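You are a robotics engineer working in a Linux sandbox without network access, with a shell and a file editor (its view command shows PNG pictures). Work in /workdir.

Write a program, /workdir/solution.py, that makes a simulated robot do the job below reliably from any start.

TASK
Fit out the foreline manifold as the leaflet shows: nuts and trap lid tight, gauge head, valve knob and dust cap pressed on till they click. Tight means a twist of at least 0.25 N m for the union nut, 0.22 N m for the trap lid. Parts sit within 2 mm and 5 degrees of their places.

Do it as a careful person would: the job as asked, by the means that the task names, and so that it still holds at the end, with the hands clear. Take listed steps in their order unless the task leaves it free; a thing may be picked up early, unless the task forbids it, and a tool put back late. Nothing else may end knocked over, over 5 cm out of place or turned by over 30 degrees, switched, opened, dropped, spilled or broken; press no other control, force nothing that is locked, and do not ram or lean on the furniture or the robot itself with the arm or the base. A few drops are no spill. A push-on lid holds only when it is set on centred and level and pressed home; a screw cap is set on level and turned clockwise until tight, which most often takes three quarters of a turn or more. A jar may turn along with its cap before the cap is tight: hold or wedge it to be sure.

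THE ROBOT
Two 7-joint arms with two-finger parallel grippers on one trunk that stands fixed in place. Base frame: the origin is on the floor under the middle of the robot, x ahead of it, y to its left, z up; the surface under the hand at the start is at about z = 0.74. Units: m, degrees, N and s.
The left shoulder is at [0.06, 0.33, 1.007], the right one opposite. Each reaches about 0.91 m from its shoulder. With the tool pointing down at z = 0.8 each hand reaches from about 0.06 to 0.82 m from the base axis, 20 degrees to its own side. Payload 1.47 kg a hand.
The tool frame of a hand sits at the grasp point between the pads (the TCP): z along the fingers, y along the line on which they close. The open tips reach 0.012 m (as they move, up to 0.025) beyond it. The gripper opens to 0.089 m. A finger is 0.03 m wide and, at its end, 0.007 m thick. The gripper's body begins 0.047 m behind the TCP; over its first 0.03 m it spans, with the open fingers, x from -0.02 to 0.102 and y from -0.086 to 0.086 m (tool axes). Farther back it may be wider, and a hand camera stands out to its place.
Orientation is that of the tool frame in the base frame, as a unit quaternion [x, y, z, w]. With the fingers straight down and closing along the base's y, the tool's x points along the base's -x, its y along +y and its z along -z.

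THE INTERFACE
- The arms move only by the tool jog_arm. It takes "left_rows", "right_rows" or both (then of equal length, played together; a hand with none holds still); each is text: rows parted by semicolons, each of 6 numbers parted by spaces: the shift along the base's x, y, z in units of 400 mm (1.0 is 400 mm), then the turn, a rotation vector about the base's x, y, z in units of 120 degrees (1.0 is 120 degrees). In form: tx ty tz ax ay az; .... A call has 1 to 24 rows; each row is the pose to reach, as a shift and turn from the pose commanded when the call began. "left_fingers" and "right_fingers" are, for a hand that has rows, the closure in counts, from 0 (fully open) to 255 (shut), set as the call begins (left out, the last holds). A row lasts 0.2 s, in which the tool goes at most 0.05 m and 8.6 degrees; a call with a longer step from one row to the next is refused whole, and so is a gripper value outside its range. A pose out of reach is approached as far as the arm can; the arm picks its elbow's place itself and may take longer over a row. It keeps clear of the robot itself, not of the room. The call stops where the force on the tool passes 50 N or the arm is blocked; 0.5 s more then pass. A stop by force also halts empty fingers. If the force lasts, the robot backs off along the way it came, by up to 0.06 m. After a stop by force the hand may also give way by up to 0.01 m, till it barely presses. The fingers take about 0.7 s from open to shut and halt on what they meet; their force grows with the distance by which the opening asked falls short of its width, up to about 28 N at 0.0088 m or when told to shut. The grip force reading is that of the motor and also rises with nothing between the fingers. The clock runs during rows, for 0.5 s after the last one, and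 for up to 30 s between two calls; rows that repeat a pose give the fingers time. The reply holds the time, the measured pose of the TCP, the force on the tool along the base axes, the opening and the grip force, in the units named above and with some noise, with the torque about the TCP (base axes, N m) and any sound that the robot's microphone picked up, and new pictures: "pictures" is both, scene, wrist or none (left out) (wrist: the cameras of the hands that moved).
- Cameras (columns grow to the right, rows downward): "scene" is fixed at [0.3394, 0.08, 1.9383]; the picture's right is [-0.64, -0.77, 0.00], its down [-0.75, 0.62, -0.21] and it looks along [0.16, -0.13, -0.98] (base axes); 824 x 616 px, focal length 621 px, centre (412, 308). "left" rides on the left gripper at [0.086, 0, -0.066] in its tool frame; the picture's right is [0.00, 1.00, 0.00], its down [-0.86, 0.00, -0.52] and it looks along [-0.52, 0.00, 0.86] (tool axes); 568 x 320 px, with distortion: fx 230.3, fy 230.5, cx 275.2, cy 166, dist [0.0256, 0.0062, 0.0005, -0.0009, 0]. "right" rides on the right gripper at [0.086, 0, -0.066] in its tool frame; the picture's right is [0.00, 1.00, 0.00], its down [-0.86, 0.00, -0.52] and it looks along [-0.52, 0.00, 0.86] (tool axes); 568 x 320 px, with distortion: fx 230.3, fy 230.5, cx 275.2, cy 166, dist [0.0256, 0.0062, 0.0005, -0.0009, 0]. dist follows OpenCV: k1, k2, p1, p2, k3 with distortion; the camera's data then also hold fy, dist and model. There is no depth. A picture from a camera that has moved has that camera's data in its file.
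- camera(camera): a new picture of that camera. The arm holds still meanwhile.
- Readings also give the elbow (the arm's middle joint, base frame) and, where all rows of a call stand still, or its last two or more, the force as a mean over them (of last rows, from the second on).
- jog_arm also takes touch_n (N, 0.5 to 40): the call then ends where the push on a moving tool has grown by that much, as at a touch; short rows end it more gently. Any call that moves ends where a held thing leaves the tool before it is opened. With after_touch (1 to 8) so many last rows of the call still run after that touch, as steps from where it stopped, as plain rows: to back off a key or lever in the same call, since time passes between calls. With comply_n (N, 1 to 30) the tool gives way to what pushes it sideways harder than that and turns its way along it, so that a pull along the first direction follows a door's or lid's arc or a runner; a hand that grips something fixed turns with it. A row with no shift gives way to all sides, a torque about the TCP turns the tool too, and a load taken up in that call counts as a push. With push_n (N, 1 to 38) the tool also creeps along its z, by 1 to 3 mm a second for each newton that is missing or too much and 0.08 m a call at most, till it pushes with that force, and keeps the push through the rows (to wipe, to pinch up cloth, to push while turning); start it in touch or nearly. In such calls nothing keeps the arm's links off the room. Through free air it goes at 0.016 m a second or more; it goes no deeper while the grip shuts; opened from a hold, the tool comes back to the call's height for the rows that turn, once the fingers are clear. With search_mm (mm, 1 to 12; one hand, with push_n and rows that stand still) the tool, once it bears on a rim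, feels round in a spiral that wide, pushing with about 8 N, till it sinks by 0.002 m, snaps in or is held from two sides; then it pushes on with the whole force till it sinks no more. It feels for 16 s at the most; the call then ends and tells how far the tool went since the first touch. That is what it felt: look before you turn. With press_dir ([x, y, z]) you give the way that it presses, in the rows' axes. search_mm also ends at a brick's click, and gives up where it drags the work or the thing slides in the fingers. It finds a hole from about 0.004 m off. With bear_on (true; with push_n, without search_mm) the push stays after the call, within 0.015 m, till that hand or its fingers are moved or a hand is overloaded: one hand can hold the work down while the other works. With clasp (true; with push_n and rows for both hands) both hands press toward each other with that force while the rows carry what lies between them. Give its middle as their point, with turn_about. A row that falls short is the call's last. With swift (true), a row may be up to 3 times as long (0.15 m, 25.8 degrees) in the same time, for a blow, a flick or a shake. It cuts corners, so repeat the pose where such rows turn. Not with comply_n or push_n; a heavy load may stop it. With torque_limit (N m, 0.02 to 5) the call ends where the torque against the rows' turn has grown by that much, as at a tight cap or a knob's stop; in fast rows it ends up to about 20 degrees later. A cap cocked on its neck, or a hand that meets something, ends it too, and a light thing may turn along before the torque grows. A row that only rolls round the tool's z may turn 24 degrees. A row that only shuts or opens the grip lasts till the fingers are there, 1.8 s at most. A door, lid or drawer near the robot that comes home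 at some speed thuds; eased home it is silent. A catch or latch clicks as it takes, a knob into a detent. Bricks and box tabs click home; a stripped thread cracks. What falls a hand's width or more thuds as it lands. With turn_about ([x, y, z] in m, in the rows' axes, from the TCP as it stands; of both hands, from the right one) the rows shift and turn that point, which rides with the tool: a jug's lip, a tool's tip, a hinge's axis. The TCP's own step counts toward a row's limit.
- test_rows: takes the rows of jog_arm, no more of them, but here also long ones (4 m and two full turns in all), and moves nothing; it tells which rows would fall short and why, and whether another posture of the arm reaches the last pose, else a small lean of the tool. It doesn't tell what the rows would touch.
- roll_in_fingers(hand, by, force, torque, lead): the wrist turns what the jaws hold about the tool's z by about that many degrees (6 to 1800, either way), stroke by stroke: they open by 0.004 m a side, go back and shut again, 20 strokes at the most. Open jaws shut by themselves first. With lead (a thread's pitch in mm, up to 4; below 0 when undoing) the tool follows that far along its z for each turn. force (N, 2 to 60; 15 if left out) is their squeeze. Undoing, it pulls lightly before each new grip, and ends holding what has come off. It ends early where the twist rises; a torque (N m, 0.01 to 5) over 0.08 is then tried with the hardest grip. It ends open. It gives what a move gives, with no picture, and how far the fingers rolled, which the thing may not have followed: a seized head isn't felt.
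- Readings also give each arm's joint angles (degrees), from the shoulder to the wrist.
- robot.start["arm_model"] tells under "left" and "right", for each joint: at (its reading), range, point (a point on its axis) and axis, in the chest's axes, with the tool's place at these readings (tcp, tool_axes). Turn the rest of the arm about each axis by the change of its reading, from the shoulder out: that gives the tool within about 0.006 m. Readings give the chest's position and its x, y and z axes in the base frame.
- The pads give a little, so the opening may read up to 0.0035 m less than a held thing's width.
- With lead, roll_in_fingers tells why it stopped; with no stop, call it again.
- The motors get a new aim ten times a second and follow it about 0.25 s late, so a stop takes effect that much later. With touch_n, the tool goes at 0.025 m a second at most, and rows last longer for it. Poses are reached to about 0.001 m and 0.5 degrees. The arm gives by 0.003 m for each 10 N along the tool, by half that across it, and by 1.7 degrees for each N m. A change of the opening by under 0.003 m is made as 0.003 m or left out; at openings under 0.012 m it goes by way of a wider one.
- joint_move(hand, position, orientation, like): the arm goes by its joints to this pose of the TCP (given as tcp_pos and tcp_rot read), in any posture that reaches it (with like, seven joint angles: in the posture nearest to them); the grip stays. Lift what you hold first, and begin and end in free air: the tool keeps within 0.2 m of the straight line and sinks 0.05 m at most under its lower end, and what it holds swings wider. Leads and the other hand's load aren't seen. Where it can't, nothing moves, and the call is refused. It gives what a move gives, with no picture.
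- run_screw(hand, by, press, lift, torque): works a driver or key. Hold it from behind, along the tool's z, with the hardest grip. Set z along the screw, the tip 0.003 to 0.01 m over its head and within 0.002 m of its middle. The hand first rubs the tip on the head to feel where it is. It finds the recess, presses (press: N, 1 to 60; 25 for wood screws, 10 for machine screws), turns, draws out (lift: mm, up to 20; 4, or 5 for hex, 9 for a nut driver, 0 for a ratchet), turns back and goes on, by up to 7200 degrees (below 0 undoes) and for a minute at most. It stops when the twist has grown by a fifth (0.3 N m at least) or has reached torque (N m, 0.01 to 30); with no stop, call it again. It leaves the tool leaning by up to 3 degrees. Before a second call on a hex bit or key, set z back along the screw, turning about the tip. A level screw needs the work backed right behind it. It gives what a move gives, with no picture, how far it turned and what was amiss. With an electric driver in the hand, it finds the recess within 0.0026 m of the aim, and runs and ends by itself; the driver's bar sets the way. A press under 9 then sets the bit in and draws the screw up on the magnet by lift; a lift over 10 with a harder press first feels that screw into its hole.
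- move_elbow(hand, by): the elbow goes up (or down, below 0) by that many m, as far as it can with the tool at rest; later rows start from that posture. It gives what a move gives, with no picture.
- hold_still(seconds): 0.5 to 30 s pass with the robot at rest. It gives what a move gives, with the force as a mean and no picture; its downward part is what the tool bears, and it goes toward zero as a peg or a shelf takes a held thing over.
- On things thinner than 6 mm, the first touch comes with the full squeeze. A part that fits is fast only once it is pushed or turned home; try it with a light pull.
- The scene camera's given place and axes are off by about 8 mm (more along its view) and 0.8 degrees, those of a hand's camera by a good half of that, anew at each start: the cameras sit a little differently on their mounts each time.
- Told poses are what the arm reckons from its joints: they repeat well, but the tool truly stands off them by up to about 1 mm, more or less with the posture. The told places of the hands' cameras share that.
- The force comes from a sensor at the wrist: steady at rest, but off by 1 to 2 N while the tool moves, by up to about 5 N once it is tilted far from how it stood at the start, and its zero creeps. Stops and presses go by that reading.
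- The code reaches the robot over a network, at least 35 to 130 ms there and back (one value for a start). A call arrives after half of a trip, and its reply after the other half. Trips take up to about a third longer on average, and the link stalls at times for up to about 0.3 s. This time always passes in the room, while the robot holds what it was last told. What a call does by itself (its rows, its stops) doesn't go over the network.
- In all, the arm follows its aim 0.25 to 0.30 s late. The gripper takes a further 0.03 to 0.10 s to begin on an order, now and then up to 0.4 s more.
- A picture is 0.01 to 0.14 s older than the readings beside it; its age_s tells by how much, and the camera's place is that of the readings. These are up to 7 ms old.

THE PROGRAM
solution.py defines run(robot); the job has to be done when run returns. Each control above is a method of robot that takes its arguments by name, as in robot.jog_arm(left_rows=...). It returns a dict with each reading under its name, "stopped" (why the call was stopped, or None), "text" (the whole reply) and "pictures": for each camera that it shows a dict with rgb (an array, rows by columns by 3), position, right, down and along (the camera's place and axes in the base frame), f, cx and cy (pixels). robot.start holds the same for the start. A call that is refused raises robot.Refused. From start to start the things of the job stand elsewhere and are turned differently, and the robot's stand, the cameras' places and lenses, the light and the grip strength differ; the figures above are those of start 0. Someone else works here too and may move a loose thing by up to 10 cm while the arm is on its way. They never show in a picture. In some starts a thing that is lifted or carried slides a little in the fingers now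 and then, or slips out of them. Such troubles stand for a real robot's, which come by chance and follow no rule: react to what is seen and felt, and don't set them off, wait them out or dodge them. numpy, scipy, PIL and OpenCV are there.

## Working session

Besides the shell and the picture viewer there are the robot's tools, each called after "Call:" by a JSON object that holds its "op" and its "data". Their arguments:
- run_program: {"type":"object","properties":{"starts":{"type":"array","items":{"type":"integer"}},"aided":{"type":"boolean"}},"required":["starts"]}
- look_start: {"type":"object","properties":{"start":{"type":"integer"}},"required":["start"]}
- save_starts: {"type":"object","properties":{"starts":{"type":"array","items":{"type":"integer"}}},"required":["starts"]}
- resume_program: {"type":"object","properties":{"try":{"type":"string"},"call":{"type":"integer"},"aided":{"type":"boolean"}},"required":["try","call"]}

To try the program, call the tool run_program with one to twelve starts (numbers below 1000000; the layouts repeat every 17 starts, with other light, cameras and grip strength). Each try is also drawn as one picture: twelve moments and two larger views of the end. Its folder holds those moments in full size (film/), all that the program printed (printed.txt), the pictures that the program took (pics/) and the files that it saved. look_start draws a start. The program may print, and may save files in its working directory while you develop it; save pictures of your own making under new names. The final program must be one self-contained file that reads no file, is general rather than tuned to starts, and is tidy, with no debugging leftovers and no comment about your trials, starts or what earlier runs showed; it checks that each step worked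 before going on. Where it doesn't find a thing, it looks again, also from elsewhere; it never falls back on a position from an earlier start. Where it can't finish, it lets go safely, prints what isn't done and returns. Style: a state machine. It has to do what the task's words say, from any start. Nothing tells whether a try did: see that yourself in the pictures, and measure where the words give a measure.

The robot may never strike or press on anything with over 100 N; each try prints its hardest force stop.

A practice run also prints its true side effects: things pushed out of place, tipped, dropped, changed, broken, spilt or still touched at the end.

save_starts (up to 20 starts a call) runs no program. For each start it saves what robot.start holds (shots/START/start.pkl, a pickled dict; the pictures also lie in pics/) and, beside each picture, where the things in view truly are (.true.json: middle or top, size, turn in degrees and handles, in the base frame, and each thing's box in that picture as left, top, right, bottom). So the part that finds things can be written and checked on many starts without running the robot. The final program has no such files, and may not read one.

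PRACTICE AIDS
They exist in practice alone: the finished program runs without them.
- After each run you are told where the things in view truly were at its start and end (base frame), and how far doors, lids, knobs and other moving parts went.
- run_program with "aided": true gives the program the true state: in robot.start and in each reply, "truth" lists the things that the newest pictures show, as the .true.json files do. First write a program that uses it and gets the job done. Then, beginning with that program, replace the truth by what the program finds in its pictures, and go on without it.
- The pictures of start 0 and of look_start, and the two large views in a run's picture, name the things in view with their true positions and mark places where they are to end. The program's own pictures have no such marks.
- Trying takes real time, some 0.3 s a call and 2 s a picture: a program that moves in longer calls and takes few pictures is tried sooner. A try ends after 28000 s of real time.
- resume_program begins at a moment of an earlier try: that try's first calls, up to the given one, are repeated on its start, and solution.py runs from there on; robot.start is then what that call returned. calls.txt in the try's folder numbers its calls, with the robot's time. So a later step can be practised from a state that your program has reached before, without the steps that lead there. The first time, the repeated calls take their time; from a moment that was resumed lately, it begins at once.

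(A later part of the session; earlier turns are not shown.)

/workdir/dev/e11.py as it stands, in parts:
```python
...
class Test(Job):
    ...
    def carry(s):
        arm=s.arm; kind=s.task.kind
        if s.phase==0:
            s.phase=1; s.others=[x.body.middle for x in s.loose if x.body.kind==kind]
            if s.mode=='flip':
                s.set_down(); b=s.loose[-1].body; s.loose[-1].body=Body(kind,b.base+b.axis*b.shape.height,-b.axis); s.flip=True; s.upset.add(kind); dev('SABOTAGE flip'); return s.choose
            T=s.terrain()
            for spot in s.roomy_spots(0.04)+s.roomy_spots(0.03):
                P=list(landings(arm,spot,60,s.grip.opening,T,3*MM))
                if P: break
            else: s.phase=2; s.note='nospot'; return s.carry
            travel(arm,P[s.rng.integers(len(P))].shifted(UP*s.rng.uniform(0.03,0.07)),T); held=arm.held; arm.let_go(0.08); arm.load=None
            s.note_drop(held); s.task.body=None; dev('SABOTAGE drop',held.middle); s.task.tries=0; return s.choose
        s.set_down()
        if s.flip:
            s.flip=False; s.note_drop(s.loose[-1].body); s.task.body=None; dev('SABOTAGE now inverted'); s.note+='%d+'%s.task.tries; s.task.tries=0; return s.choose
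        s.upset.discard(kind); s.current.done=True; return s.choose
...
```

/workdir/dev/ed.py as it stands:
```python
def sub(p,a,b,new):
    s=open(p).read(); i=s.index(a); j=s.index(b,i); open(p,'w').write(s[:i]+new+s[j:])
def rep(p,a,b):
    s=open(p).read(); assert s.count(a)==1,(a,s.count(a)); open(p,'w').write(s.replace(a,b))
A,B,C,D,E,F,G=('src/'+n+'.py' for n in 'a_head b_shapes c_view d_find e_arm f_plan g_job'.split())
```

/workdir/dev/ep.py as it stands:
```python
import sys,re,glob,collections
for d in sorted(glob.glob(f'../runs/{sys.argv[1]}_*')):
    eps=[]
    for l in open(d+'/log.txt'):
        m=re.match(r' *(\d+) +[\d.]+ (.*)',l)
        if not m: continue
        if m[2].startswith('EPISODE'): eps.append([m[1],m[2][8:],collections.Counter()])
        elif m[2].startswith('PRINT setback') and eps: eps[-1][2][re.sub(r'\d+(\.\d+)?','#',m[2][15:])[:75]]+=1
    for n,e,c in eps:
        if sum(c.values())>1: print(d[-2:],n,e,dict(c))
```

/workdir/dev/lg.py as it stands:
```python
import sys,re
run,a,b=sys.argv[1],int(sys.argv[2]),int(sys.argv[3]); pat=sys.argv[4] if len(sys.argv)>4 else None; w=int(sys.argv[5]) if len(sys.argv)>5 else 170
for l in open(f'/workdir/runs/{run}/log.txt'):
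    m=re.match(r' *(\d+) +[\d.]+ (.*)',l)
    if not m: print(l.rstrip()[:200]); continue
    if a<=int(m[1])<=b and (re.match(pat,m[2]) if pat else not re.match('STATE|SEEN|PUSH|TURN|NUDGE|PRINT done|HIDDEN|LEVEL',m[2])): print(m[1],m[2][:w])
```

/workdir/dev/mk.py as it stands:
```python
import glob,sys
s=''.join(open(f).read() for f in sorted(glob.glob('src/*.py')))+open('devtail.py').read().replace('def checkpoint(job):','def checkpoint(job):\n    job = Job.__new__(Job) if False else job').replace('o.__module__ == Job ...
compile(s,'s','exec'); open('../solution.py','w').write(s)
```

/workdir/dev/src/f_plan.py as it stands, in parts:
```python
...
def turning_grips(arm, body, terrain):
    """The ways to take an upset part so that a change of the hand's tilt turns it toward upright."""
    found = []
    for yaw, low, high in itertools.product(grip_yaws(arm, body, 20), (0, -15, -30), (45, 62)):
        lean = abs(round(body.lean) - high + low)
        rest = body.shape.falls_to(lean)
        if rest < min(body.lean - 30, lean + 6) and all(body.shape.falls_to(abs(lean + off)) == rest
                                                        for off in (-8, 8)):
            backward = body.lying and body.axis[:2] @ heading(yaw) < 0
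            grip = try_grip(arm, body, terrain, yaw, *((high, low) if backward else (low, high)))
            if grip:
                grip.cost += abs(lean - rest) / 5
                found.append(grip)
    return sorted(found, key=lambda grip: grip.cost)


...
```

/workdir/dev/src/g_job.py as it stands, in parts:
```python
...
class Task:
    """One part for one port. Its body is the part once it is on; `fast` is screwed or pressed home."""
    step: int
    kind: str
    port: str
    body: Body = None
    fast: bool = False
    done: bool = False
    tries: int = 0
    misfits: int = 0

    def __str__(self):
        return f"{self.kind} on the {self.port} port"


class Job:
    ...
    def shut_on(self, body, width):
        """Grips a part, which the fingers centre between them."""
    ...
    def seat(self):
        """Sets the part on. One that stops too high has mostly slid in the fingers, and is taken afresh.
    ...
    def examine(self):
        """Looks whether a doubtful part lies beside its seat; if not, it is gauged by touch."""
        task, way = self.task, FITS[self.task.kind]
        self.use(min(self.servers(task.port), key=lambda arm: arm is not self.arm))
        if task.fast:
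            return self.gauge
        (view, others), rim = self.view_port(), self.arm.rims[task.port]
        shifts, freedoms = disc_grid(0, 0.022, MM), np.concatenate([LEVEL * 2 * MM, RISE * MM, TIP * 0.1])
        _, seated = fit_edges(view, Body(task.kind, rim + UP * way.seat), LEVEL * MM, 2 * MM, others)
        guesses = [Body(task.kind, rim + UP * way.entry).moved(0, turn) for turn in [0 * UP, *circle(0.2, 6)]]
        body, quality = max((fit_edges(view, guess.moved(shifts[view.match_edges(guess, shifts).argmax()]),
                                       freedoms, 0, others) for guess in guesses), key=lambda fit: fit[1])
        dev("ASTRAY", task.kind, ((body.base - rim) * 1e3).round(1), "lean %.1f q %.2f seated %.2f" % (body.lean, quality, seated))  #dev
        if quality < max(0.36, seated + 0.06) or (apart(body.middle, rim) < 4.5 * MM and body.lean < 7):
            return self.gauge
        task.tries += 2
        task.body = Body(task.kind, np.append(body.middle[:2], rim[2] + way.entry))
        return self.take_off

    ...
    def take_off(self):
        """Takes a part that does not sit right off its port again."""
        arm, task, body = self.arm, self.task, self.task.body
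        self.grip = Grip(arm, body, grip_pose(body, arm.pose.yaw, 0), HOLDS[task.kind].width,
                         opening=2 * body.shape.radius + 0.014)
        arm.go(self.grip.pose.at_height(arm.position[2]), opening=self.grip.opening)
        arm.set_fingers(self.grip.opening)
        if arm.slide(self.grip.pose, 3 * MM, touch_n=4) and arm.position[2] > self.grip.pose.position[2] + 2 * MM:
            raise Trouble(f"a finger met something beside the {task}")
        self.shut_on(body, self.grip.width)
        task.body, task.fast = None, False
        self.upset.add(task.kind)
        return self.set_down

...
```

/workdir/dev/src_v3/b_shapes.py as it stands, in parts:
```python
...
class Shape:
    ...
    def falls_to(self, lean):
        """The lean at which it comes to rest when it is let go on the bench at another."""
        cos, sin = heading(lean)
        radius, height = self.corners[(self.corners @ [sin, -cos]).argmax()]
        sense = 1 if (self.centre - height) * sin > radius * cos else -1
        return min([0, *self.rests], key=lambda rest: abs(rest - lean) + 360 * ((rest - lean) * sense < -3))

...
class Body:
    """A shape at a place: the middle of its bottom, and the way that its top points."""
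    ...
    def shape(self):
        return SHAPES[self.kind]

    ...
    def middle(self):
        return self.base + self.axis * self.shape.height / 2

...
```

```bash
cd /workdir/dev; python - <<'E'
from ed import *
rep(F,'''        rest = body.shape.falls_to(lean)
        if rest < min(body.lean - 30, lean + 6) and all(body.shape.falls_to(abs(lean + off)) == rest
                                                        for off in (-8, 8)):
''','''        rest, worst = body.shape.falls_to(lean), body.shape.falls_to(lean + 8)
        if rest < lean + 6 and worst < body.lean - 30:
''')
rep(F,'grip.cost += abs(lean - rest) / 5','grip.cost += (abs(lean - rest) + worst - rest) / 5')
E
(python p2.py 0 > /tmp/p2a.txt &  python p2.py 1 > /tmp/p2b.txt; wait); cat /tmp/p2a.txt /tmp/p2b.txt
```

```text
0 housing105:45>-30 3s | nozzle106:5>5,-15>62 4s | nut90:NOGRIP r0.67 !! 1s | head180:-30>62,-15>62 7s
2 nozzle106:0>0,45>-30 0s | cartridge126:-30>62 2s | cap180:-30>62,-30>62 2s | head180:-30>62,-30>62 1s
4 knob180:-30>62,-15>62 4s | nut180:-30>62,-15>62 2s | head180:-30>62,0>62 3s | cartridge126:-30>62 0s
6 nozzle106:45>-30 0s | nut180:-30>62,-30>62 1s | housing105:-15>62 0s | tube103:-15>62 1s
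8 lid180:-30>62,0>62 1s | stopper111:0>62 1s | cap90:0>62 0s | nut180:-30>62,0>62 1s
10 head180:-30>62,-30>62 6s | knob180:-30>62,0>62 6s | lid180:-30>62,-15>62 4s | cap180:-30>62,0>62 4s
12 knob180:-30>62,0>62 4s | nut90:-15>62 1s | tube103:-15>62 1s | cartridge90:-30>62 1s
14 housing105:-30>62 0s | knob180:-30>62,0>62 2s | stopper111:-30>62 0s | cap180:-30>62,0>62 3s
16 cartridge90:NOGRIP r0.62 !! 2s | nozzle106:10>10,-15>62 1s | tube103:-15>62 4s | knob180:-30>62,0>62 4s
0.9444444444444444
1 lid180:-30>62,-15>62 2s | nozzle106:-30>62 4s | cap180:-30>62,-15>62 2s | stopper111:0>62 3s
3 knob90:-30>62 1s | cap180:25>25,-30>62,0>62 5s | stopper111:-15>62 0s | nut90:NOGRIP r0.71 !! 1s
5 nut180:-30>62,0>62 2s | stopper111:-15>62 0s | housing105:NOGRIP r0.53 !! 4s | head180:-30>62,-30>62 4s
7 lid180:-30>62,-15>62 2s | nut180:-30>62,-30>62 2s | cartridge126:-30>62 1s | head180:-30>62,0>62 2s
9 cartridge126:15>15,0>0,0>0,0>0,0>0,0>0,0>0,0>0 !! 2s | nozzle106:-15>62 0s | knob180:-30>62,-15>62 4s | stopper111:-30>62 0s
11 cartridge90:NOGRIP r0.45 !! 3s | tube103:-30>62 1s | nut180:-30>62,-30>62 2s | lid129:62>-30 2s
13 tube103:45>-30 3s | knob90:-30>62 1s | cap90:0>62 1s | lid129:NOGRIP r0.60 !! 0s
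15 stopper111:20>20,0>62 1s | tube103:30>30,-15>62 1s | housing105:-15>62 0s | cartridge90:NOGRIP r0.74 !! 0s
0.8125
```

```bash
cd /workdir/dev; grep -h ASTRAY ../runs/02*/log.txt ../runs/019*/log.txt | cut -c1-130; grep -l ASTRAY ../runs/*/log.txt; python lg.py 021_start58 372 432 'CHOSE|PRINT set|DOWN|SABO|SEEN' 260 | grep -v "SEEN \[\]" | cut -c1-230 | head -30
```

```text
 138  286.2 ASTRAY gauge tube [0.4 7.1 7.6] lean 1.1 q 0.29 seated 0.21
 188  423.9 ASTRAY gauge tube [0.6 8.3 7.9] lean 1.6 q 0.38 seated 0.24
 196  436.2 ASTRAY gauge tube [0.4 7.3 8.1] lean 11.9 q 0.38 seated 0.26
 204  448.1 ASTRAY gauge tube [0.4 7.3 7.7] lean 1.7 q 0.39 seated 0.25
 195  453.5 ASTRAY gauge head [ -0.7 -20.2  56.9] lean 10.4 q 0.23 seated 0.16
 247  590.2 ASTRAY gauge head [ 1. 20. 57.] lean 10.1 q 0.22 seated 0.14
 299  727.4 ASTRAY gauge head [ 1.4 20.  56.9] lean 9.4 q 0.22 seated 0.15
 443 1123.0 ASTRAY valve housing [-0.4 -8.3  7.6] lean 2.3 q 0.35 seated 0.24
 504 1311.3 ASTRAY valve housing [ 4.2 16.2  8.4] lean 13.0 q 0.29 seated 0.19
 568 1512.3 ASTRAY valve housing [0.1 9.3 7.8] lean 7.2 q 0.29 seated 0.20
 255  575.6 ASTRAY gauge tube [0.4 7.9 7.7] lean 0.9 q 0.35 seated 0.24
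 302  715.0 ASTRAY gauge tube [0.2 7.4 7.7] lean 0.9 q 0.37 seated 0.25
 310  728.0 ASTRAY gauge tube [0.2 7.7 7.8] lean 0.6 q 0.36 seated 0.26
 318  740.9 ASTRAY gauge tube [-0.2  7.2  8.1] lean 12.7 q 0.36 seated 0.24
 487 1269.0 ASTRAY valve housing [0.4 6.5 8. ] lean 13.3 q 0.43 seated 0.24
 495 1280.9 ASTRAY valve housing [0.3 7.6 8. ] lean 0.3 q 0.40 seated 0.25
 503 1293.1 ASTRAY valve housing [0.3 7.5 8. ] lean 0.3 q 0.42 seated 0.24
 511 1305.2 ASTRAY valve housing [0.2 7.5 7.8] lean 0.4 q 0.39 seated 0.24
 519 1317.5 ASTRAY valve housing [0.2 7.4 7.8] lean 0.5 q 0.39 seated 0.24
../runs/021_start52/log.txt
../runs/021_start54/log.txt
../runs/021_start57/log.txt
../runs/021_start58/log.txt
372 CHOSE valve knob on the vent port right [ 0.4714 -0.454   0.74  ] lean 0 yaw 3 tilt 0 clr 17.0 cost 3.9  0
374 SEEN [('blanking stopper', [0.5861, -0.4183], 0, 1.01, 0.59, 1.0), ('valve knob', [0.4719, -0.4539], 0, 0.99, 0.71, 1.0), ('valve knob', [0.3764, -0.4295], 0, 0.83, 0.33, 1.0), ('dust cap', [0.5063, -0.3951], 0, 0.68, 0.73, 0.
383 SABOTAGE drop [ 0.4764 -0.2569  0.7973]
383 CHOSE valve knob on the vent port right [0.4143 0.1088 0.74  ] lean 0 yaw 51 tilt 0 clr 22.9 cost 3.8  0
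387 SEEN [('trap lid', [0.3983, 0.0383], 90, 0.59, 0.52, 0.5)]
387 PRINT setback: the valve knob is not where it was seen
387 PRINT setback: no hand can get at the valve knob
393 SEEN [('gauge tube', [0.5477, -0.3246], 0, 1.03, 0.61, 1.0), ('blanking stopper', [0.5869, -0.4194], 0, 1.03, 0.65, 1.0), ('dust cap', [0.5071, -0.3962], 0, 0.99, 0.7, 1.0), ('valve knob', [0.4639, -0.6554], 90, 0.72, 0.35, 1.
393 CHOSE valve knob on the vent port right [ 0.4639 -0.6554  0.74  ] lean 90 yaw 89 tilt -30 clr 6.0 cost 13.5 relay 62
395 PRINT setback: the valve knob is not where it was seen
397 SEEN [('valve knob', [0.3257, -0.4744], 90, 0.58, 0.56, 1.0)]
397 CHOSE valve knob on the vent port right [ 0.3257 -0.4744  0.74  ] lean 90 yaw 42 tilt -30 clr 6.0 cost 12.6 relay 62
400 PRINT setback: the valve knob is not where it was seen
404 SEEN [('dust cap', [0.5071, -0.3957], 0, 1.03, 0.73, 1.0), ('valve knob', [0.4382, -0.6857], 90, 0.71, 0.37, 1.0)]
404 CHOSE valve knob on the vent port right [ 0.4382 -0.6857  0.74  ] lean 90 yaw -97 tilt -30 clr 6.0 cost 13.2 relay 62
407 PRINT setback: the valve knob is not where it was seen
417 SEEN [('gauge tube', [0.5463, -0.325], 0, 0.98, 0.72, 1.0), ('gauge head', [0.6734, -0.4195], 0, 1.01, 0.76, 1.0), ('blanking stopper', [0.5836, -0.4193], 0, 1.02, 0.73, 1.0), ('union nut', [0.6202, 0.2841], 0, 1.01, 0.74, 1.0
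417 CHOSE valve knob on the vent port right [ 0.5026 -0.2238  0.74  ] lean 0 yaw -37 tilt 0 clr 19.1 cost 4.7  0
420 SEEN [('gauge tube', [0.5477, -0.3246], 0, 1.05, 0.59, 1.0), ('valve housing', [0.5411, -0.2497], 0, 0.99, 0.55, 0.92), ('valve knob', [0.5038, -0.2233], 0, 0.99, 0.67, 1.0), ('trap lid', [0.6001, -0.172], 180, 0.79, 0.58, 0.3
428 SEEN [('valve housing', [0.5403, -0.2503], 0, 1.01, 0.61, 1.0), ('union nut', [0.4616, -0.0703], 0, 0.98, 0.6, 1.0), ('trap lid', [0.3976, -0.0884], 90, 0.69, 0.64, 0.75), ('trap lid', [0.599, -0.1734], 180, 0.79, 0.55, 0.53),
430 DOWN True [ 0.4949 -0.1665  0.7402] 0 0 0 [  5.5  19.6  14.8 129.5  -9.2  31.9   6.7]
432 CHOSE valve housing on the vent port right [ 0.5403 -0.2503  0.74  ] lean 0 yaw 49 tilt 0 clr 19.5 cost 4.0  0
```

```bash
cd /workdir/dev; python - <<'E'
from ed import *
rep(G,'''    """One part for one port. Its body is the part once it is on; `fast` is screwed or pressed home."""''','''    """One part for one port. Its body is the part once it is on, or seems to lie `astray` beside its seat.

    It is `fast` when it is screwed or pressed home.
    """''')
rep(G,'''    fast: bool = False
''','''    astray: bool = False
    fast: bool = False
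''')
rep(G,'''        if task.fast:
            return self.gauge
        (view''','''        if task.fast or task.astray:
            task.astray = False
            return self.gauge
        (view''')
rep(G,'''        task.body = Body(task.kind, np.append(body.middle[:2], rim[2] + way.entry))
''','''        task.body, task.astray = Body(task.kind, np.append(body.middle[:2], rim[2] + way.entry)), True
''')
rep(G,'''        self.shut_on(body, self.grip.width)
        task.body, task.fast = None, False
''','''        self.shut_on(body, self.grip.width)
        task.body, task.astray, task.fast = None, False, False
''')
E
sed -i 's/s.rng.uniform(0.03,0.07)/s.rng.uniform(0.008,0.03)/; s/\*1e6))/*1e4))/' e11.py; python mk.py e11.py
```

```text
(no output)
```

Call:
{"op": "run_program", "data": {"starts": [51,52,53,54,55,56,57,58,59,60,44,47], "aided": true}}

```text
start 51: the program ran to its end; ended at 1019 s after 504 calls; force stops 0; side effects: none; picture: runs/023_start51/film.png
truly, at the start (base frame, m): small centring ring middle [0.511, 0.255, 0.745], turned -144.0 degrees; gauge tube middle [0.76, -0.162, 0.766], turned -23.0 degrees; small centring ring middle [0.766, -0.029, 0.745], turned 54.0 degrees; valve housing middle [0.574, -0.007, 0.763], turned -149.0 degrees; small centring ring middle [0.49, -0.319, 0.745], turned 146.0 degrees; blanking stopper middle [0.873, -0.435, 0.756], turned 163.0 degrees; small centring ring middle [0.812, 0.136, 0.745], turned 20.0 degrees; hose nozzle middle [0.786, -0.273, 0.765], turned 32.0 degrees; drying cartridge middle [0.756, 0.213, 0.763], turned 0.0 degrees; large centring ring middle [0.67, 0.24, 0.745], turned 176.0 degrees; union nut middle [0.681, 0.109, 0.752], turned -176.0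 degrees; union nut middle [0.506, 0.125, 0.752], turned -63.0 degrees; union nut middle [0.501, -0.065, 0.752], turned -96.0 degrees; union nut middle [0.6, 0.121, 0.752], turned 167.0 degrees; gauge head middle [0.51, -0.249, 0.758], turned 42.0 degrees; valve knob middle [0.696, -0.409, 0.748], turned 164.0 degrees
truly, at the end (base frame, m): small centring ring middle [0.511, 0.255, 0.745], turned -144.0 degrees; gauge tube middle [0.622, -0.472, 0.766], turned 156.0 degrees; small centring ring middle [0.766, -0.029, 0.745], turned 54.0 degrees; valve housing middle [0.574, -0.007, 0.763], turned -149.0 degrees; small centring ring middle [0.49, -0.319, 0.745], turned 146.0 degrees; blanking stopper middle [0.873, -0.435, 0.756], turned 163.0 degrees; small centring ring middle [0.812, 0.136, 0.745], turned 20.0 degrees; hose nozzle middle [0.569, -0.418, 0.765], turned -61.0 degrees; drying cartridge middle [0.586, 0.211, 0.763], turned 34.0 degrees; large centring ring middle [0.67, 0.24, 0.745], turned 176.0 degrees; union nut middle [0.681, 0.109, 0.752], turned -176.0 degrees; union nut middle [0.506, 0.125, 0.752], turned -63.0 degrees; union nut middle [0.501, -0.065, 0.752], turned -96.0 degrees; union nut middle [0.6, 0.121, 0.752], turned 167.0 degrees; gauge head middle [0.51, -0.249, 0.758], turned 42.0 degrees; valve knob middle [0.694, -0.436, 0.748], turned -9.0 degrees
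knob flip ok 4+7/138; nozzle drop ok 2/68; cap flip ok 4+3/117; cartridge drop ok 1/49; tube drop ok 2/74

start 52: the program ran to its end; ended at 873 s after 406 calls; force stops 0; side effects: none; picture: runs/023_start52/film.png
truly, at the start (base frame, m): small centring ring middle [0.38, 0.049, 0.745], turned -70.0 degrees; gauge tube middle [0.429, -0.098, 0.766], turned -109.0 degrees; small centring ring middle [0.661, 0.209, 0.745], turned 48.0 degrees; valve housing middle [0.547, -0.291, 0.763], turned 36.0 degrees; small centring ring middle [0.67, 0.039, 0.745], turned 127.0 degrees; blanking stopper middle [0.671, -0.102, 0.756], turned -172.0 degrees; small centring ring middle [0.493, 0.09, 0.745], turned 104.0 degrees; hose nozzle middle [0.432, -0.259, 0.765], turned -135.0 degrees; drying cartridge middle [0.405, 0.357, 0.763], turned 16.0 degrees; large centring ring middle [0.494, 0.351, 0.745], turned 124.0 degrees; union nut middle [0.436, 0.249, 0.752], turned -119.0 degrees; union nut middle [0.752, 0.382, 0.752], turned -123.0 degrees; union nut middle [0.477, 0.161, 0.752], turned -146.0 degrees; union nut middle [0.339, -0.044, 0.752], turned 50.0 degrees; gauge head middle [0.461, 0.007, 0.758], turned 116.0 degrees; valve knob middle [0.374, -0.171, 0.748], turned -133.0 degrees
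truly, at the end (base frame, m): small centring ring middle [0.38, 0.049, 0.745], turned -70.0 degrees; gauge tube middle [0.414, -0.106, 0.766], turned 20.0 degrees; small centring ring middle [0.661, 0.209, 0.745], turned 48.0 degrees; valve housing middle [0.547, -0.291, 0.763], turned 36.0 degrees; small centring ring middle [0.67, 0.039, 0.745], turned 127.0 degrees; blanking stopper middle [0.511, 0.302, 0.755], turned 115.0 degrees; small centring ring middle [0.493, 0.09, 0.745], turned 104.0 degrees; hose nozzle middle [0.432, -0.259, 0.765], turned -135.0 degrees; drying cartridge middle [0.45, -0.178, 0.763], turned 31.0 degrees; large centring ring middle [0.494, 0.351, 0.745], turned 124.0 degrees; union nut middle [0.435, 0.253, 0.752], turned -120.0 degrees; union nut middle [0.752, 0.382, 0.752], turned -123.0 degrees; union nut middle [0.449, 0.163, 0.752], turned -79.0 degrees; union nut middle [0.339, -0.044, 0.752], turned 50.0 degrees; gauge head middle [0.463, -0.001, 0.758], turned 115.0 degrees; valve knob middle [0.593, 0.326, 0.748], turned 180.0 degrees
nut flip ok 6+6/149; knob drop ok 1/33; cartridge drop ok 1/34; tube drop ok 4/53; stopper drop FAIL 17/55

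start 53: the program ran to its end; ended at 984 s after 479 calls; force stops 0; side effects: none; picture: runs/023_start53/film.png
truly, at the start (base frame, m): small centring ring middle [0.428, 0.233, 0.745], turned 134.0 degrees; gauge tube middle [0.409, -0.179, 0.766], turned -93.0 degrees; small centring ring middle [0.339, 0.487, 0.745], turned -99.0 degrees; valve housing middle [0.338, -0.27, 0.763], turned 98.0 degrees; small centring ring middle [0.644, -0.078, 0.745], turned 103.0 degrees; blanking stopper middle [0.457, -0.308, 0.756], turned 121.0 degrees; small centring ring middle [0.625, 0.229, 0.745], turned 0.0 degrees; hose nozzle middle [0.607, 0.075, 0.765], turned 36.0 degrees; drying cartridge middle [0.584, 0.361, 0.763], turned -50.0 degrees; large centring ring middle [0.414, 0.422, 0.745], turned 93.0 degrees; union nut middle [0.355, 0.332, 0.752], turned 114.0 degrees; union nut middle [0.516, 0.496, 0.752], turned -163.0 degrees; union nut middle [0.287, 0.149, 0.752], turned -170.0 degrees; union nut middle [0.405, 0.131, 0.752], turned -148.0 degrees; gauge head middle [0.4, -0.015, 0.758], turned 77.0 degrees; valve knob middle [0.342, -0.205, 0.748], turned -103.0 degrees
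truly, at the end (base frame, m): small centring ring middle [0.428, 0.233, 0.745], turned 134.0 degrees; gauge tube middle [0.399, -0.128, 0.766], turned -138.0 degrees; valve housing middle [0.338, -0.27, 0.763], turned 98.0 degrees; small centring ring middle [0.644, -0.078, 0.745], turned 103.0 degrees; blanking stopper middle [0.457, -0.308, 0.756], turned 121.0 degrees; small centring ring middle [0.625, 0.229, 0.745], turned 0.0 degrees; hose nozzle middle [0.417, -0.237, 0.765], turned 14.0 degrees; drying cartridge middle [0.584, 0.361, 0.763], turned -50.0 degrees; union nut middle [0.355, 0.332, 0.752], turned 114.0 degrees; union nut middle [0.516, 0.496, 0.752], turned -163.0 degrees; union nut middle [0.287, 0.149, 0.752], turned -170.0 degrees; union nut middle [0.399, 0.123, 0.752], turned 142.0 degrees; gauge head middle [0.381, 0.016, 0.758], turned 69.0 degrees; valve knob middle [0.342, -0.205, 0.748], turned -103.0 degrees; dust cap middle [0.489, 0.358, 0.752], turned -42.0 degrees; trap lid middle [0.504, -0.183, 0.761], turned -54.0 degrees
cap drop ok 3/71; tube drop ok 3/69; nozzle drop ok 5/79; head flip ok 4+3/118; nut drop ok 2/52

start 54: the program ran to its end; ended at 1186 s after 523 calls; force stops 0; side effects: none; picture: runs/023_start54/film.png
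truly, at the start (base frame, m): small centring ring middle [0.551, 0.142, 0.745], turned 135.0 degrees; gauge tube middle [0.617, -0.304, 0.766], turned 39.0 degrees; small centring ring middle [0.424, 0.376, 0.745], turned -42.0 degrees; valve housing middle [0.798, 0.127, 0.763], turned 81.0 degrees; small centring ring middle [0.575, 0.238, 0.745], turned -92.0 degrees; blanking stopper middle [0.429, -0.389, 0.756], turned -151.0 degrees; small centring ring middle [0.534, -0.155, 0.745], turned -178.0 degrees; hose nozzle middle [0.699, -0.107, 0.765], turned -45.0 degrees; drying cartridge middle [0.637, 0.3, 0.763], turned -137.0 degrees; large centring ring middle [0.707, -0.007, 0.745], turned -95.0 degrees; union nut middle [0.719, 0.368, 0.752], turned -54.0 degrees; union nut middle [0.464, 0.188, 0.752], turned 95.0 degrees; union nut middle [0.426, 0.076, 0.752], turned -94.0 degrees; union nut middle [0.488, -0.023, 0.752], turned -175.0 degrees; gauge head middle [0.506, -0.217, 0.758], turned -173.0 degrees; valve knob middle [0.547, -0.366, 0.748], turned 127.0 degrees
truly, at the end (base frame, m): small centring ring middle [0.551, 0.142, 0.745], turned 135.0 degrees; gauge tube middle [0.498, 0.275, 0.766], turned 53.0 degrees; small centring ring middle [0.424, 0.376, 0.745], turned -42.0 degrees; valve housing middle [0.536, 0.346, 0.763], turned -37.0 degrees; small centring ring middle [0.575, 0.238, 0.745], turned -92.0 degrees; blanking stopper middle [0.429, -0.389, 0.756], turned -151.0 degrees; small centring ring middle [0.534, -0.155, 0.745], turned -178.0 degrees; hose nozzle middle [0.518, 0.06, 0.765], turned -85.0 degrees; drying cartridge middle [0.637, 0.3, 0.763], turned -137.0 degrees; large centring ring middle [0.707, -0.007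, 0.745], turned -95.0 degrees; union nut middle [0.719, 0.368, 0.752], turned -54.0 degrees; union nut middle [0.464, 0.188, 0.752], turned 95.0 degrees; union nut middle [0.426, 0.076, 0.752], turned -94.0 degrees; union nut middle [0.488, -0.023, 0.752], turned -175.0 degrees; gauge head middle [0.506, -0.217, 0.758], turned -173.0 degrees; valve knob middle [0.536, -0.337, 0.748], turned 57.0 degrees
nozzle drop ok 2/61; housing drop ok 2/73; tube drop ok 4/80; lid drop FAIL 17/125; knob flip ok 4+6/118

start 55: the program ran to its end; ended at 870 s after 429 calls; force stops 0; side effects: none; picture: runs/023_start55/film.png
truly, at the start (base frame, m): small centring ring middle [0.569, -0.109, 0.745], turned 101.0 degrees; gauge tube middle [0.668, -0.3, 0.766], turned -170.0 degrees; small centring ring middle [0.56, 0.189, 0.745], turned 39.0 degrees; valve housing middle [0.566, -0.208, 0.763], turned -48.0 degrees; small centring ring middle [0.493, -0.148, 0.745], turned 74.0 degrees; blanking stopper middle [0.516, -0.4, 0.756], turned 26.0 degrees; small centring ring middle [0.587, -0.301, 0.745], turned -169.0 degrees; hose nozzle middle [0.774, -0.004, 0.765], turned -138.0 degrees; drying cartridge middle [0.585, 0.348, 0.763], turned 140.0 degrees; large centring ring middle [0.785, 0.316, 0.745], turned -107.0 degrees; union nut middle [0.667, 0.311, 0.752], turned 135.0 degrees; union nut middle [0.522, 0.078, 0.752], turned -112.0 degrees; union nut middle [0.568, -0.015, 0.752], turned -84.0 degrees; union nut middle [0.779, 0.144, 0.752], turned 35.0 degrees; gauge head middle [0.497, -0.259, 0.758], turned -76.0 degrees; valve knob middle [0.597, -0.408, 0.748], turned -21.0 degrees
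truly, at the end (base frame, m): small centring ring middle [0.569, -0.109, 0.745], turned 101.0 degrees; gauge tube middle [0.604, 0.258, 0.766], turned -9.0 degrees; small centring ring middle [0.56, 0.189, 0.745], turned 39.0 degrees; valve housing middle [0.55, -0.226, 0.763], turned 54.0 degrees; small centring ring middle [0.493, -0.148, 0.745], turned 74.0 degrees; blanking stopper middle [0.516, -0.4, 0.756], turned 26.0 degrees; small centring ring middle [0.587, -0.301, 0.745], turned -169.0 degrees; hose nozzle middle [0.774, -0.004, 0.765], turned -138.0 degrees; drying cartridge middle [0.586, 0.113, 0.763], turned 131.0 degrees; large centring ring middle [0.785, 0.316, 0.745], turned -107.0 degrees; union nut middle [0.667, 0.311, 0.752], turned 135.0 degrees; union nut middle [0.522, 0.078, 0.752], turned -112.0 degrees; union nut middle [0.568, -0.015, 0.752], turned -84.0 degrees; union nut middle [0.779, 0.144, 0.752], turned 35.0 degrees; gauge head middle [0.694, 0.24, 0.758], turned -114.0 degrees; valve knob middle [0.597, -0.408, 0.748], turned -21.0 degrees
tube drop ok 3/93; head drop ok 2/72; housing drop ok 2/55; cartridge drop ok 2/56; cap drop ok 6/95

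start 56: the program ran to its end; ended at 1334 s after 614 calls; force stops 0; side effects: none; picture: runs/023_start56/film.png
truly, at the start (base frame, m): small centring ring middle [0.736, -0.064, 0.745], turned -58.0 degrees; gauge tube middle [0.531, -0.181, 0.766], turned 149.0 degrees; small centring ring middle [0.673, 0.22, 0.745], turned 28.0 degrees; valve housing middle [0.524, -0.076, 0.763], turned 86.0 degrees; small centring ring middle [0.428, -0.011, 0.745], turned -156.0 degrees; blanking stopper middle [0.5, -0.313, 0.756], turned -4.0 degrees; small centring ring middle [0.726, 0.016, 0.745], turned 167.0 degrees; hose nozzle middle [0.426, -0.128, 0.765], turned -102.0 degrees; drying cartridge middle [0.712, 0.145, 0.763], turned -61.0 degrees; large centring ring middle [0.534, 0.189, 0.745], turned 53.0 degrees; union nut middle [0.428, 0.21, 0.752], turned -96.0 degrees; union nut middle [0.419, 0.129, 0.752], turned -100.0 degrees; union nut middle [0.532, 0.098, 0.752], turned 173.0 degrees; union nut middle [0.526, 0.296, 0.752], turned -62.0 degrees; gauge head middle [0.456, -0.207, 0.758], turned -73.0 degrees; valve knob middle [0.693, -0.261, 0.748], turned -122.0 degrees
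truly, at the end (base frame, m): small centring ring middle [0.736, -0.064, 0.745], turned -58.0 degrees; gauge tube middle [0.531, -0.181, 0.766], turned 149.0 degrees; small centring ring middle [0.673, 0.22, 0.745], turned 28.0 degrees; valve housing middle [0.524, -0.076, 0.763], turned 86.0 degrees; small centring ring middle [0.428, -0.011, 0.745], turned -156.0 degrees; blanking stopper middle [0.5, -0.313, 0.756], turned -4.0 degrees; small centring ring middle [0.726, 0.016, 0.745], turned 167.0 degrees; hose nozzle middle [0.463, -0.138, 0.765], turned 2.0 degrees; drying cartridge middle [0.463, -0.067, 0.763], turned -146.0 degrees; large centring ring middle [0.534, 0.189, 0.745], turned 53.0 degrees; union nut middle [0.428, 0.212, 0.752], turned -95.0 degrees; union nut middle [0.434, 0.148, 0.752], turned -108.0 degrees; union nut middle [0.536, 0.095, 0.752], turned 174.0 degrees; union nut middle [0.526, 0.296, 0.752], turned -62.0 degrees; gauge head middle [0.517, 0.006, 0.758], turned -79.0 degrees; valve knob middle [0.693, -0.261, 0.748], turned -122.0 degrees
head flip ok 6+3/119; nut flip ok 6+3/124; lid drop ok 12/198; nozzle drop ok 2/54; cartridge drop ok 2/53

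start 57: the program ran to its end; ended at 1229 s after 549 calls; force stops 0; side effects: none; picture: runs/023_start57/film.png
truly, at the start (base frame, m): small centring ring middle [0.468, 0.085, 0.745], turned -86.0 degrees; gauge tube middle [0.449, -0.388, 0.766], turned 87.0 degrees; small centring ring middle [0.706, -0.162, 0.745], turned -130.0 degrees; valve housing middle [0.527, -0.324, 0.763], turned 26.0 degrees; small centring ring middle [0.704, -0.09, 0.745], turned -127.0 degrees; blanking stopper middle [0.689, -0.234, 0.756], turned 152.0 degrees; small centring ring middle [0.494, -0.498, 0.745], turned -62.0 degrees; hose nozzle middle [0.72, -0.449, 0.765], turned -146.0 degrees; drying cartridge middle [0.673, 0.138, 0.763], turned -70.0 degrees; large centring ring middle [0.6, 0.216, 0.745], turned 166.0 degrees; union nut middle [0.516, 0.277, 0.752], turned 12.0 degrees; union nut middle [0.449, 0.006, 0.752], turned 107.0 degrees; union nut middle [0.533, 0.019, 0.752], turned -10.0 degrees; union nut middle [0.522, -0.091, 0.752], turned -43.0 degrees; gauge head middle [0.526, -0.175, 0.758], turned -9.0 degrees; valve knob middle [0.641, -0.387, 0.748], turned 170.0 degrees
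truly, at the end (base frame, m): small centring ring middle [0.468, 0.085, 0.745], turned -86.0 degrees; gauge tube middle [0.449, -0.388, 0.766], turned 87.0 degrees; small centring ring middle [0.706, -0.162, 0.745], turned -130.0 degrees; valve housing middle [0.529, -0.329, 0.763], turned 26.0 degrees; small centring ring middle [0.704, -0.09, 0.745], turned -127.0 degrees; blanking stopper middle [0.534, 0.085, 0.756], turned -47.0 degrees; small centring ring middle [0.494, -0.498, 0.745], turned -62.0 degrees; hose nozzle middle [0.72, -0.449, 0.765], turned -146.0 degrees; drying cartridge middle [0.516, 0.158, 0.763], turned 57.0 degrees; large centring ring middle [0.6, 0.216, 0.745], turned 166.0 degrees; union nut middle [0.516, 0.277, 0.752], turned 12.0 degrees; union nut middle [0.449, 0.006, 0.752], turned 107.0 degrees; union nut middle [0.533, 0.019, 0.752], turned -10.0 degrees; union nut middle [0.522, -0.091, 0.752], turned -43.0 degrees; gauge head middle [0.526, -0.175, 0.758], turned -9.0 degrees; valve knob middle [0.624, -0.437, 0.748], turned 160.0 degrees
cartridge drop ok 1/31; cap flip ok 4+3/121; lid drop FAIL 17/167; stopper drop ok 2/51; knob flip ok 4+5/113

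start 58: the program ran to its end; ended at 994 s after 464 calls; force stops 0; side effects: none; picture: runs/023_start58/film.png
truly, at the start (base frame, m): small centring ring middle [0.733, 0.126, 0.745], turned 5.0 degrees; gauge tube middle [0.547, -0.325, 0.766], turned 134.0 degrees; small centring ring middle [0.767, -0.104, 0.745], turned -95.0 degrees; valve housing middle [0.54, -0.25, 0.763], turned 51.0 degrees; small centring ring middle [0.591, -0.082, 0.745], turned -13.0 degrees; blanking stopper middle [0.573, -0.435, 0.756], turned -169.0 degrees; small centring ring middle [0.563, 0.008, 0.745], turned -89.0 degrees; hose nozzle middle [0.745, -0.29, 0.765], turned -95.0 degrees; drying cartridge middle [0.536, 0.256, 0.763], turned -55.0 degrees; large centring ring middle [0.598, 0.13, 0.745], turned -56.0 degrees; union nut middle [0.621, 0.284, 0.752], turned 72.0 degrees; union nut middle [0.737, 0.225, 0.752], turned 138.0 degrees; union nut middle [0.491, -0.016, 0.752], turned -100.0 degrees; union nut middle [0.49, -0.105, 0.752], turned -178.0 degrees; gauge head middle [0.483, 0.082, 0.758], turned -100.0 degrees; valve knob middle [0.472, -0.454, 0.748], turned -150.0 degrees
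truly, at the end (base frame, m): small centring ring middle [0.733, 0.126, 0.745], turned 5.0 degrees; gauge tube middle [0.548, -0.325, 0.766], turned 134.0 degrees; small centring ring middle [0.767, -0.104, 0.745], turned -95.0 degrees; valve housing middle [0.531, -0.22, 0.763], turned -51.0 degrees; small centring ring middle [0.591, -0.082, 0.745], turned -13.0 degrees; blanking stopper middle [0.585, -0.419, 0.756], turned -54.0 degrees; small centring ring middle [0.563, 0.008, 0.745], turned -89.0 degrees; hose nozzle middle [0.567, -0.148, 0.765], turned 82.0 degrees; drying cartridge middle [0.536, 0.256, 0.763], turned -55.0 degrees; large centring ring middle [0.598, 0.13, 0.745], turned -56.0 degrees; union nut middle [0.621, 0.284, 0.752], turned 72.0 degrees; union nut middle [0.737, 0.225, 0.752], turned 138.0 degrees; union nut middle [0.491, -0.016, 0.752], turned -100.0 degrees; union nut middle [0.489, -0.104, 0.752], turned -178.0 degrees; gauge head middle [0.483, 0.082, 0.758], turned -100.0 degrees; valve knob middle [0.513, -0.4, 0.748], turned -175.0 degrees
stopper drop ok 5/70; housing drop ok 3/33; nozzle drop ok 3/93; cap drop ok 3/74; knob flip ok 5+4/136

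start 59: the program ran to its end; ended at 993 s after 453 calls; force stops 0; side effects: none; picture: runs/023_start59/film.png
truly, at the start (base frame, m): small centring ring middle [0.438, 0.141, 0.745], turned 44.0 degrees; gauge tube middle [0.363, -0.397, 0.766], turned -72.0 degrees; small centring ring middle [0.248, -0.272, 0.745], turned 56.0 degrees; valve housing middle [0.346, -0.205, 0.763], turned -107.0 degrees; small centring ring middle [0.516, 0.062, 0.745], turned 57.0 degrees; blanking stopper middle [0.513, -0.146, 0.756], turned -42.0 degrees; small centring ring middle [0.239, -0.447, 0.745], turned 164.0 degrees; hose nozzle middle [0.52, -0.349, 0.765], turned -119.0 degrees; drying cartridge middle [0.321, 0.121, 0.763], turned 30.0 degrees; large centring ring middle [0.245, 0.166, 0.745], turned 83.0 degrees; union nut middle [0.557, 0.168, 0.752], turned -108.0 degrees; union nut middle [0.286, 0.032, 0.752], turned -47.0 degrees; union nut middle [0.36, 0.274, 0.752], turned 123.0 degrees; union nut middle [0.508, -0.033, 0.752], turned -94.0 degrees; gauge head middle [0.303, -0.059, 0.758], turned -13.0 degrees; valve knob middle [0.338, -0.297, 0.748], turned 27.0 degrees
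truly, at the end (base frame, m): small centring ring middle [0.438, 0.141, 0.745], turned 44.0 degrees; gauge tube middle [0.335, -0.417, 0.766], turned -77.0 degrees; small centring ring middle [0.248, -0.272, 0.745], turned 56.0 degrees; valve housing middle [0.346, -0.205, 0.763], turned -107.0 degrees; small centring ring middle [0.516, 0.062, 0.745], turned 57.0 degrees; blanking stopper middle [0.354, 0.176, 0.756], turned -158.0 degrees; small centring ring middle [0.239, -0.447, 0.745], turned 164.0 degrees; hose nozzle middle [0.52, -0.349, 0.765], turned -119.0 degrees; drying cartridge middle [0.281, 0.05, 0.763], turned 93.0 degrees; large centring ring middle [0.245, 0.166, 0.745], turned 83.0 degrees; union nut middle [0.557, 0.168, 0.752], turned -108.0 degrees; union nut middle [0.263, -0.363, 0.752], turned 2.0 degrees; union nut middle [0.36, 0.274, 0.752], turned 123.0 degrees; union nut middle [0.508, -0.033, 0.752], turned -94.0 degrees; gauge head middle [0.301, -0.064, 0.758], turned -12.0 degrees; valve knob middle [0.317, 0.122, 0.748], turned -130.0 degrees
tube drop ok 4/58; nut drop ok 4/80; cartridge drop ok 1/32; stopper drop ok 2/62; knob flip ok 6+4/128

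start 60: the program ran to its end; ended at 1196 s after 564 calls; force stops 0; side effects: none; picture: runs/023_start60/film.png
truly, at the start (base frame, m): small centring ring middle [0.501, 0.239, 0.745], turned -111.0 degrees; gauge tube middle [0.479, -0.087, 0.766], turned 2.0 degrees; small centring ring middle [0.467, -0.014, 0.745], turned 161.0 degrees; valve housing middle [0.403, 0.092, 0.763], turned 163.0 degrees; small centring ring middle [0.388, -0.027, 0.745], turned -145.0 degrees; blanking stopper middle [0.399, -0.099, 0.756], turned 175.0 degrees; small centring ring middle [0.653, 0.164, 0.745], turned -104.0 degrees; hose nozzle middle [0.505, -0.197, 0.765], turned -54.0 degrees; drying cartridge middle [0.707, 0.282, 0.763], turned 49.0 degrees; large centring ring middle [0.61, 0.362, 0.745], turned 158.0 degrees; union nut middle [0.443, 0.403, 0.752], turned -113.0 degrees; union nut middle [0.487, 0.125, 0.752], turned -110.0 degrees; union nut middle [0.643, 0.048, 0.752], turned -152.0 degrees; union nut middle [0.427, 0.317, 0.752], turned 132.0 degrees; gauge head middle [0.651, -0.075, 0.758], turned -79.0 degrees; valve knob middle [0.419, -0.262, 0.748], turned -163.0 degrees
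truly, at the end (base frame, m): small centring ring middle [0.501, 0.239, 0.745], turned -111.0 degrees; gauge tube middle [0.479, -0.087, 0.766], turned 2.0 degrees; small centring ring middle [0.467, -0.014, 0.745], turned 161.0 degrees; valve housing middle [0.403, 0.092, 0.763], turned 163.0 degrees; small centring ring middle [0.388, -0.027, 0.745], turned -145.0 degrees; blanking stopper middle [0.431, -0.142, 0.756], turned -180.0 degrees; small centring ring middle [0.653, 0.164, 0.745], turned -104.0 degrees; hose nozzle middle [0.505, -0.197, 0.765], turned -54.0 degrees; drying cartridge middle [0.522, 0.326, 0.763], turned 126.0 degrees; large centring ring middle [0.61, 0.362, 0.745], turned 158.0 degrees; union nut middle [0.487, 0.125, 0.752], turned -110.0 degrees; union nut middle [0.643, 0.048, 0.752], turned -152.0 degrees; union nut middle [0.427, 0.317, 0.752], turned 132.0 degrees; gauge head middle [0.558, -0.25, 0.758], turned -141.0 degrees; valve knob middle [0.45, 0.201, 0.748], turned 52.0 degrees; dust cap middle [0.426, -0.2, 0.752], turned 167.0 degrees
head flip ok 6+3/125; cartridge drop ok 1/34; knob drop ok 5/46; stopper drop ok 2/52; lid drop ok 16/225

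start 44: the program ran to its end; ended at 1240 s after 506 calls; force stops 0; side effects: none; picture: runs/023_start44/film.png
truly, at the start (base frame, m): small centring ring middle [0.486, 0.239, 0.745], turned 20.0 degrees; gauge tube middle [0.896, -0.318, 0.766], turned -134.0 degrees; small centring ring middle [0.759, -0.043, 0.745], turned 156.0 degrees; valve housing middle [0.574, -0.162, 0.763], turned 14.0 degrees; small centring ring middle [0.5, -0.099, 0.745], turned 19.0 degrees; blanking stopper middle [0.692, -0.447, 0.756], turned -139.0 degrees; small centring ring middle [0.593, -0.092, 0.745], turned -17.0 degrees; hose nozzle middle [0.581, -0.015, 0.765], turned 142.0 degrees; drying cartridge middle [0.756, -0.13, 0.763], turned 128.0 degrees; large centring ring middle [0.599, 0.111, 0.745], turned 9.0 degrees; union nut middle [0.734, 0.187, 0.752], turned -57.0 degrees; union nut middle [0.645, 0.205, 0.752], turned -71.0 degrees; union nut middle [0.518, 0.068, 0.752], turned -57.0 degrees; union nut middle [0.492, -0.027, 0.752], turned -71.0 degrees; gauge head middle [0.472, -0.289, 0.758], turned -157.0 degrees; valve knob middle [0.754, -0.239, 0.748], turned -159.0 degrees
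truly, at the end (base frame, m): small centring ring middle [0.486, 0.239, 0.745], turned 20.0 degrees; gauge tube middle [0.542, -0.225, 0.755], turned -85.0 degrees; small centring ring middle [0.759, -0.043, 0.745], turned 156.0 degrees; valve housing middle [0.55, -0.187, 0.763], turned 127.0 degrees; small centring ring middle [0.5, -0.099, 0.745], turned 19.0 degrees; blanking stopper middle [0.694, -0.385, 0.756], turned -173.0 degrees; small centring ring middle [0.593, -0.092, 0.745], turned -17.0 degrees; hose nozzle middle [0.581, -0.015, 0.765], turned 142.0 degrees; drying cartridge middle [0.55, 0.19, 0.763], turned 145.0 degrees; large centring ring middle [0.599, 0.111, 0.745], turned 9.0 degrees; union nut middle [0.734, 0.187, 0.752], turned -57.0 degrees; union nut middle [0.645, 0.205, 0.752], turned -71.0 degrees; union nut middle [0.518, 0.068, 0.752], turned -57.0 degrees; union nut middle [0.492, -0.027, 0.752], turned -71.0 degrees; gauge head middle [0.472, -0.289, 0.758], turned -157.0 degrees; valve knob middle [0.622, -0.439, 0.748], turned 41.0 degrees
stopper drop ok 4/53; knob drop ok 3/68; housing drop ok 4/53; tube drop FAIL 20/216; cartridge drop ok 1/50

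start 47: the program ran to its end; ended at 839 s after 394 calls; force stops 0; side effects: none; picture: runs/023_start47/film.png
truly, at the start (base frame, m): small centring ring middle [0.518, -0.244, 0.745], turned -23.0 degrees; gauge tube middle [0.612, -0.181, 0.766], turned -100.0 degrees; small centring ring middle [0.506, 0.176, 0.745], turned 165.0 degrees; valve housing middle [0.764, -0.001, 0.763], turned 45.0 degrees; small centring ring middle [0.783, -0.13, 0.745], turned -97.0 degrees; blanking stopper middle [0.595, -0.508, 0.756], turned 2.0 degrees; small centring ring middle [0.771, -0.249, 0.745], turned 38.0 degrees; hose nozzle middle [0.52, -0.385, 0.765], turned 172.0 degrees; drying cartridge middle [0.72, 0.117, 0.763], turned -136.0 degrees; large centring ring middle [0.674, 0.192, 0.745], turned -102.0 degrees; union nut middle [0.498, 0.249, 0.752], turned 99.0 degrees; union nut middle [0.6, 0.015, 0.752], turned 65.0 degrees; union nut middle [0.575, 0.101, 0.752], turned 45.0 degrees; union nut middle [0.52, -0.134, 0.752], turned 23.0 degrees; gauge head middle [0.6, -0.382, 0.758], turned 45.0 degrees; valve knob middle [0.5, 0.046, 0.748], turned 154.0 degrees
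truly, at the end (base frame, m): small centring ring middle [0.518, -0.244, 0.745], turned -23.0 degrees; gauge tube middle [0.568, -0.31, 0.766], turned 20.0 degrees; small centring ring middle [0.506, 0.176, 0.745], turned 165.0 degrees; valve housing middle [0.578, 0.164, 0.754], turned 110.0 degrees; small centring ring middle [0.783, -0.13, 0.745], turned -97.0 degrees; blanking stopper middle [0.532, -0.04, 0.756], turned 92.0 degrees; small centring ring middle [0.771, -0.249, 0.745], turned 38.0 degrees; hose nozzle middle [0.568, -0.202, 0.765], turned -109.0 degrees; drying cartridge middle [0.72, 0.117, 0.763], turned -136.0 degrees; large centring ring middle [0.674, 0.192, 0.745], turned -102.0 degrees; union nut middle [0.498, 0.249, 0.752], turned 99.0 degrees; union nut middle [0.6, 0.015, 0.752], turned 65.0 degrees; union nut middle [0.575, 0.101, 0.752], turned 45.0 degrees; union nut middle [0.52, -0.134, 0.752], turned 23.0 degrees; gauge head middle [0.6, -0.382, 0.758], turned 45.0 degrees; valve knob middle [0.5, 0.046, 0.748], turned 154.0 degrees
tube drop ok 2/55; stopper drop ok 2/52; housing drop FAIL 17/75; nozzle drop ok 2/59; cap drop ok 5/95
```

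```bash
cd /workdir/dev; python ep.py 023 | cut -c1-260
```

```text
44 240 gauge tube drop {'no hand can get at the gauge tube': 1, 'the gauge tube is not to be seen': 4, 'the gauge tube is not on its port': 3}
47 165 valve housing drop {'no hand can get at the valve housing': 17}
51 58 valve knob flip {'no hand can get at the valve knob': 1, 'the left hand was stopped: stopped in row # (left hand): the held thing lef': 1}
52 351 blanking stopper drop {'no hand can get at the blanking stopper': 17}
54 280 trap lid drop {'the trap lid is not where it was seen': 6}
56 309 trap lid drop {'the trap lid is not to be seen': 1, 'the trap lid is not on its port': 1}
57 218 trap lid drop {'the trap lid is not where it was seen': 5}
58 328 valve knob flip {'the bench is not free there': 2}
59 325 valve knob flip {'the left hand does not reach there': 2}
60 241 valve knob drop {'the valve knob is not where it was seen': 2}
60 339 trap lid drop {'the trap lid is not where it was seen': 4}
```

```bash
cd /workdir/runs/023_start47; ls; ls pics | head -5; head -c 1200 calls.txt; cat pics/$(ls pics | sed -n 7p) | head -c 700
```

```text
calls.log
calls.txt
ckpt_113.pkl
ckpt_126.pkl
ckpt_130.pkl
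ckpt_150.pkl
ckpt_165.pkl
ckpt_185.pkl
ckpt_200.pkl
ckpt_208.pkl
ckpt_210.pkl
ckpt_212.pkl
ckpt_214.pkl
ckpt_216.pkl
ckpt_218.pkl
ckpt_220.pkl
ckpt_222.pkl
ckpt_224.pkl
ckpt_226.pkl
ckpt_228.pkl
ckpt_230.pkl
ckpt_232.pkl
ckpt_234.pkl
ckpt_236.pkl
ckpt_238.pkl
ckpt_240.pkl
ckpt_256.pkl
ckpt_264.pkl
ckpt_280.pkl
ckpt_299.pkl
ckpt_312.pkl
ckpt_316.pkl
ckpt_336.pkl
ckpt_340.pkl
ckpt_358.pkl
ckpt_378.pkl
ckpt_394.pkl
ckpt_58.pkl
ckpt_75.pkl
ckpt_79.pkl
ckpt_97.pkl
film
film.png
log.txt
pics
printed.txt
solution.py
truth.log
000_left.json
000_left.png
000_right.json
000_right.png
000_scene.json
1 3.1 s joint_move
2 6.0 s joint_move
3 6.1 s camera
4 10.0 s joint_move
5 12.7 s jog_arm
6 13.5 s jog_arm
7 17.6 s jog_arm
8 18.5 s jog_arm
9 22.6 s jog_arm
10 23.5 s jog_arm
11 25.6 s jog_arm
12 26.5 s jog_arm
13 28.9 s jog_arm
14 29.8 s jog_arm
15 31.0 s jog_arm
16 31.9 s jog_arm
17 33.9 s jog_arm
18 35.0 s jog_arm
19 36.5 s jog_arm
20 37.4 s jog_arm
21 40.0 s jog_arm
22 40.8 s jog_arm
23 42.1 s jog_arm
24 42.9 s jog_arm
25 44.9 s jog_arm
26 45.9 s jog_arm
27 47.5 s jog_arm
28 48.4 s jog_arm
29 50.8 s jog_arm
30 51.6 s jog_arm
31 52.9 s jog_arm
32 53.7 s jog_arm
33 55.7 s jog_arm
34 56.7 s jog_arm
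35 58.3 s jog_arm
36 59.2 s jog_arm
37 61.8 s jog_arm
38 62.6 s jog_arm
39 63.9 s jog_arm
40 64.7 s jog_arm
41 66.8 s jog_arm
42 70.4 s jog_arm
43 73.4 s jog_arm
44 76.1 s joint_move
45 79.5 s joint_move
46 82.3 s jog_arm
47 83.2 s jog_arm
48 87.3 s jog_arm
49 88.2 s jog_arm
50 92.2 s jog_arm
51 93.1 s jog_arm
52 94.8 s jog_arm
53 95.7 s jog_arm
54 98.1 s jog_arm
55 99.0 s jog_arm
56 100.2 s jog_arm
57 101.1 s jog_arm
58 103.2 s jog_arm
59 108.6 s jog_arm
60 111.8 s jog_arm
61 115.1 s joint_move
62 118.1 s joint_move
63 121.1 s jog_arm
64 122.0 s jog_arm
65 126.2 s jog_arm
66 129.3 s j{"position": [0.4062, -0.2664, 1.7967], "right": [0.7293, -0.6842, 0.0], "down": [-0.6643, -0.708, -0.2397], "along": [0.164, 0.1748, -0.9708], "f": 713.7, "cx": 412.0, "cy": 308.0, "age_s": 0.12}
```

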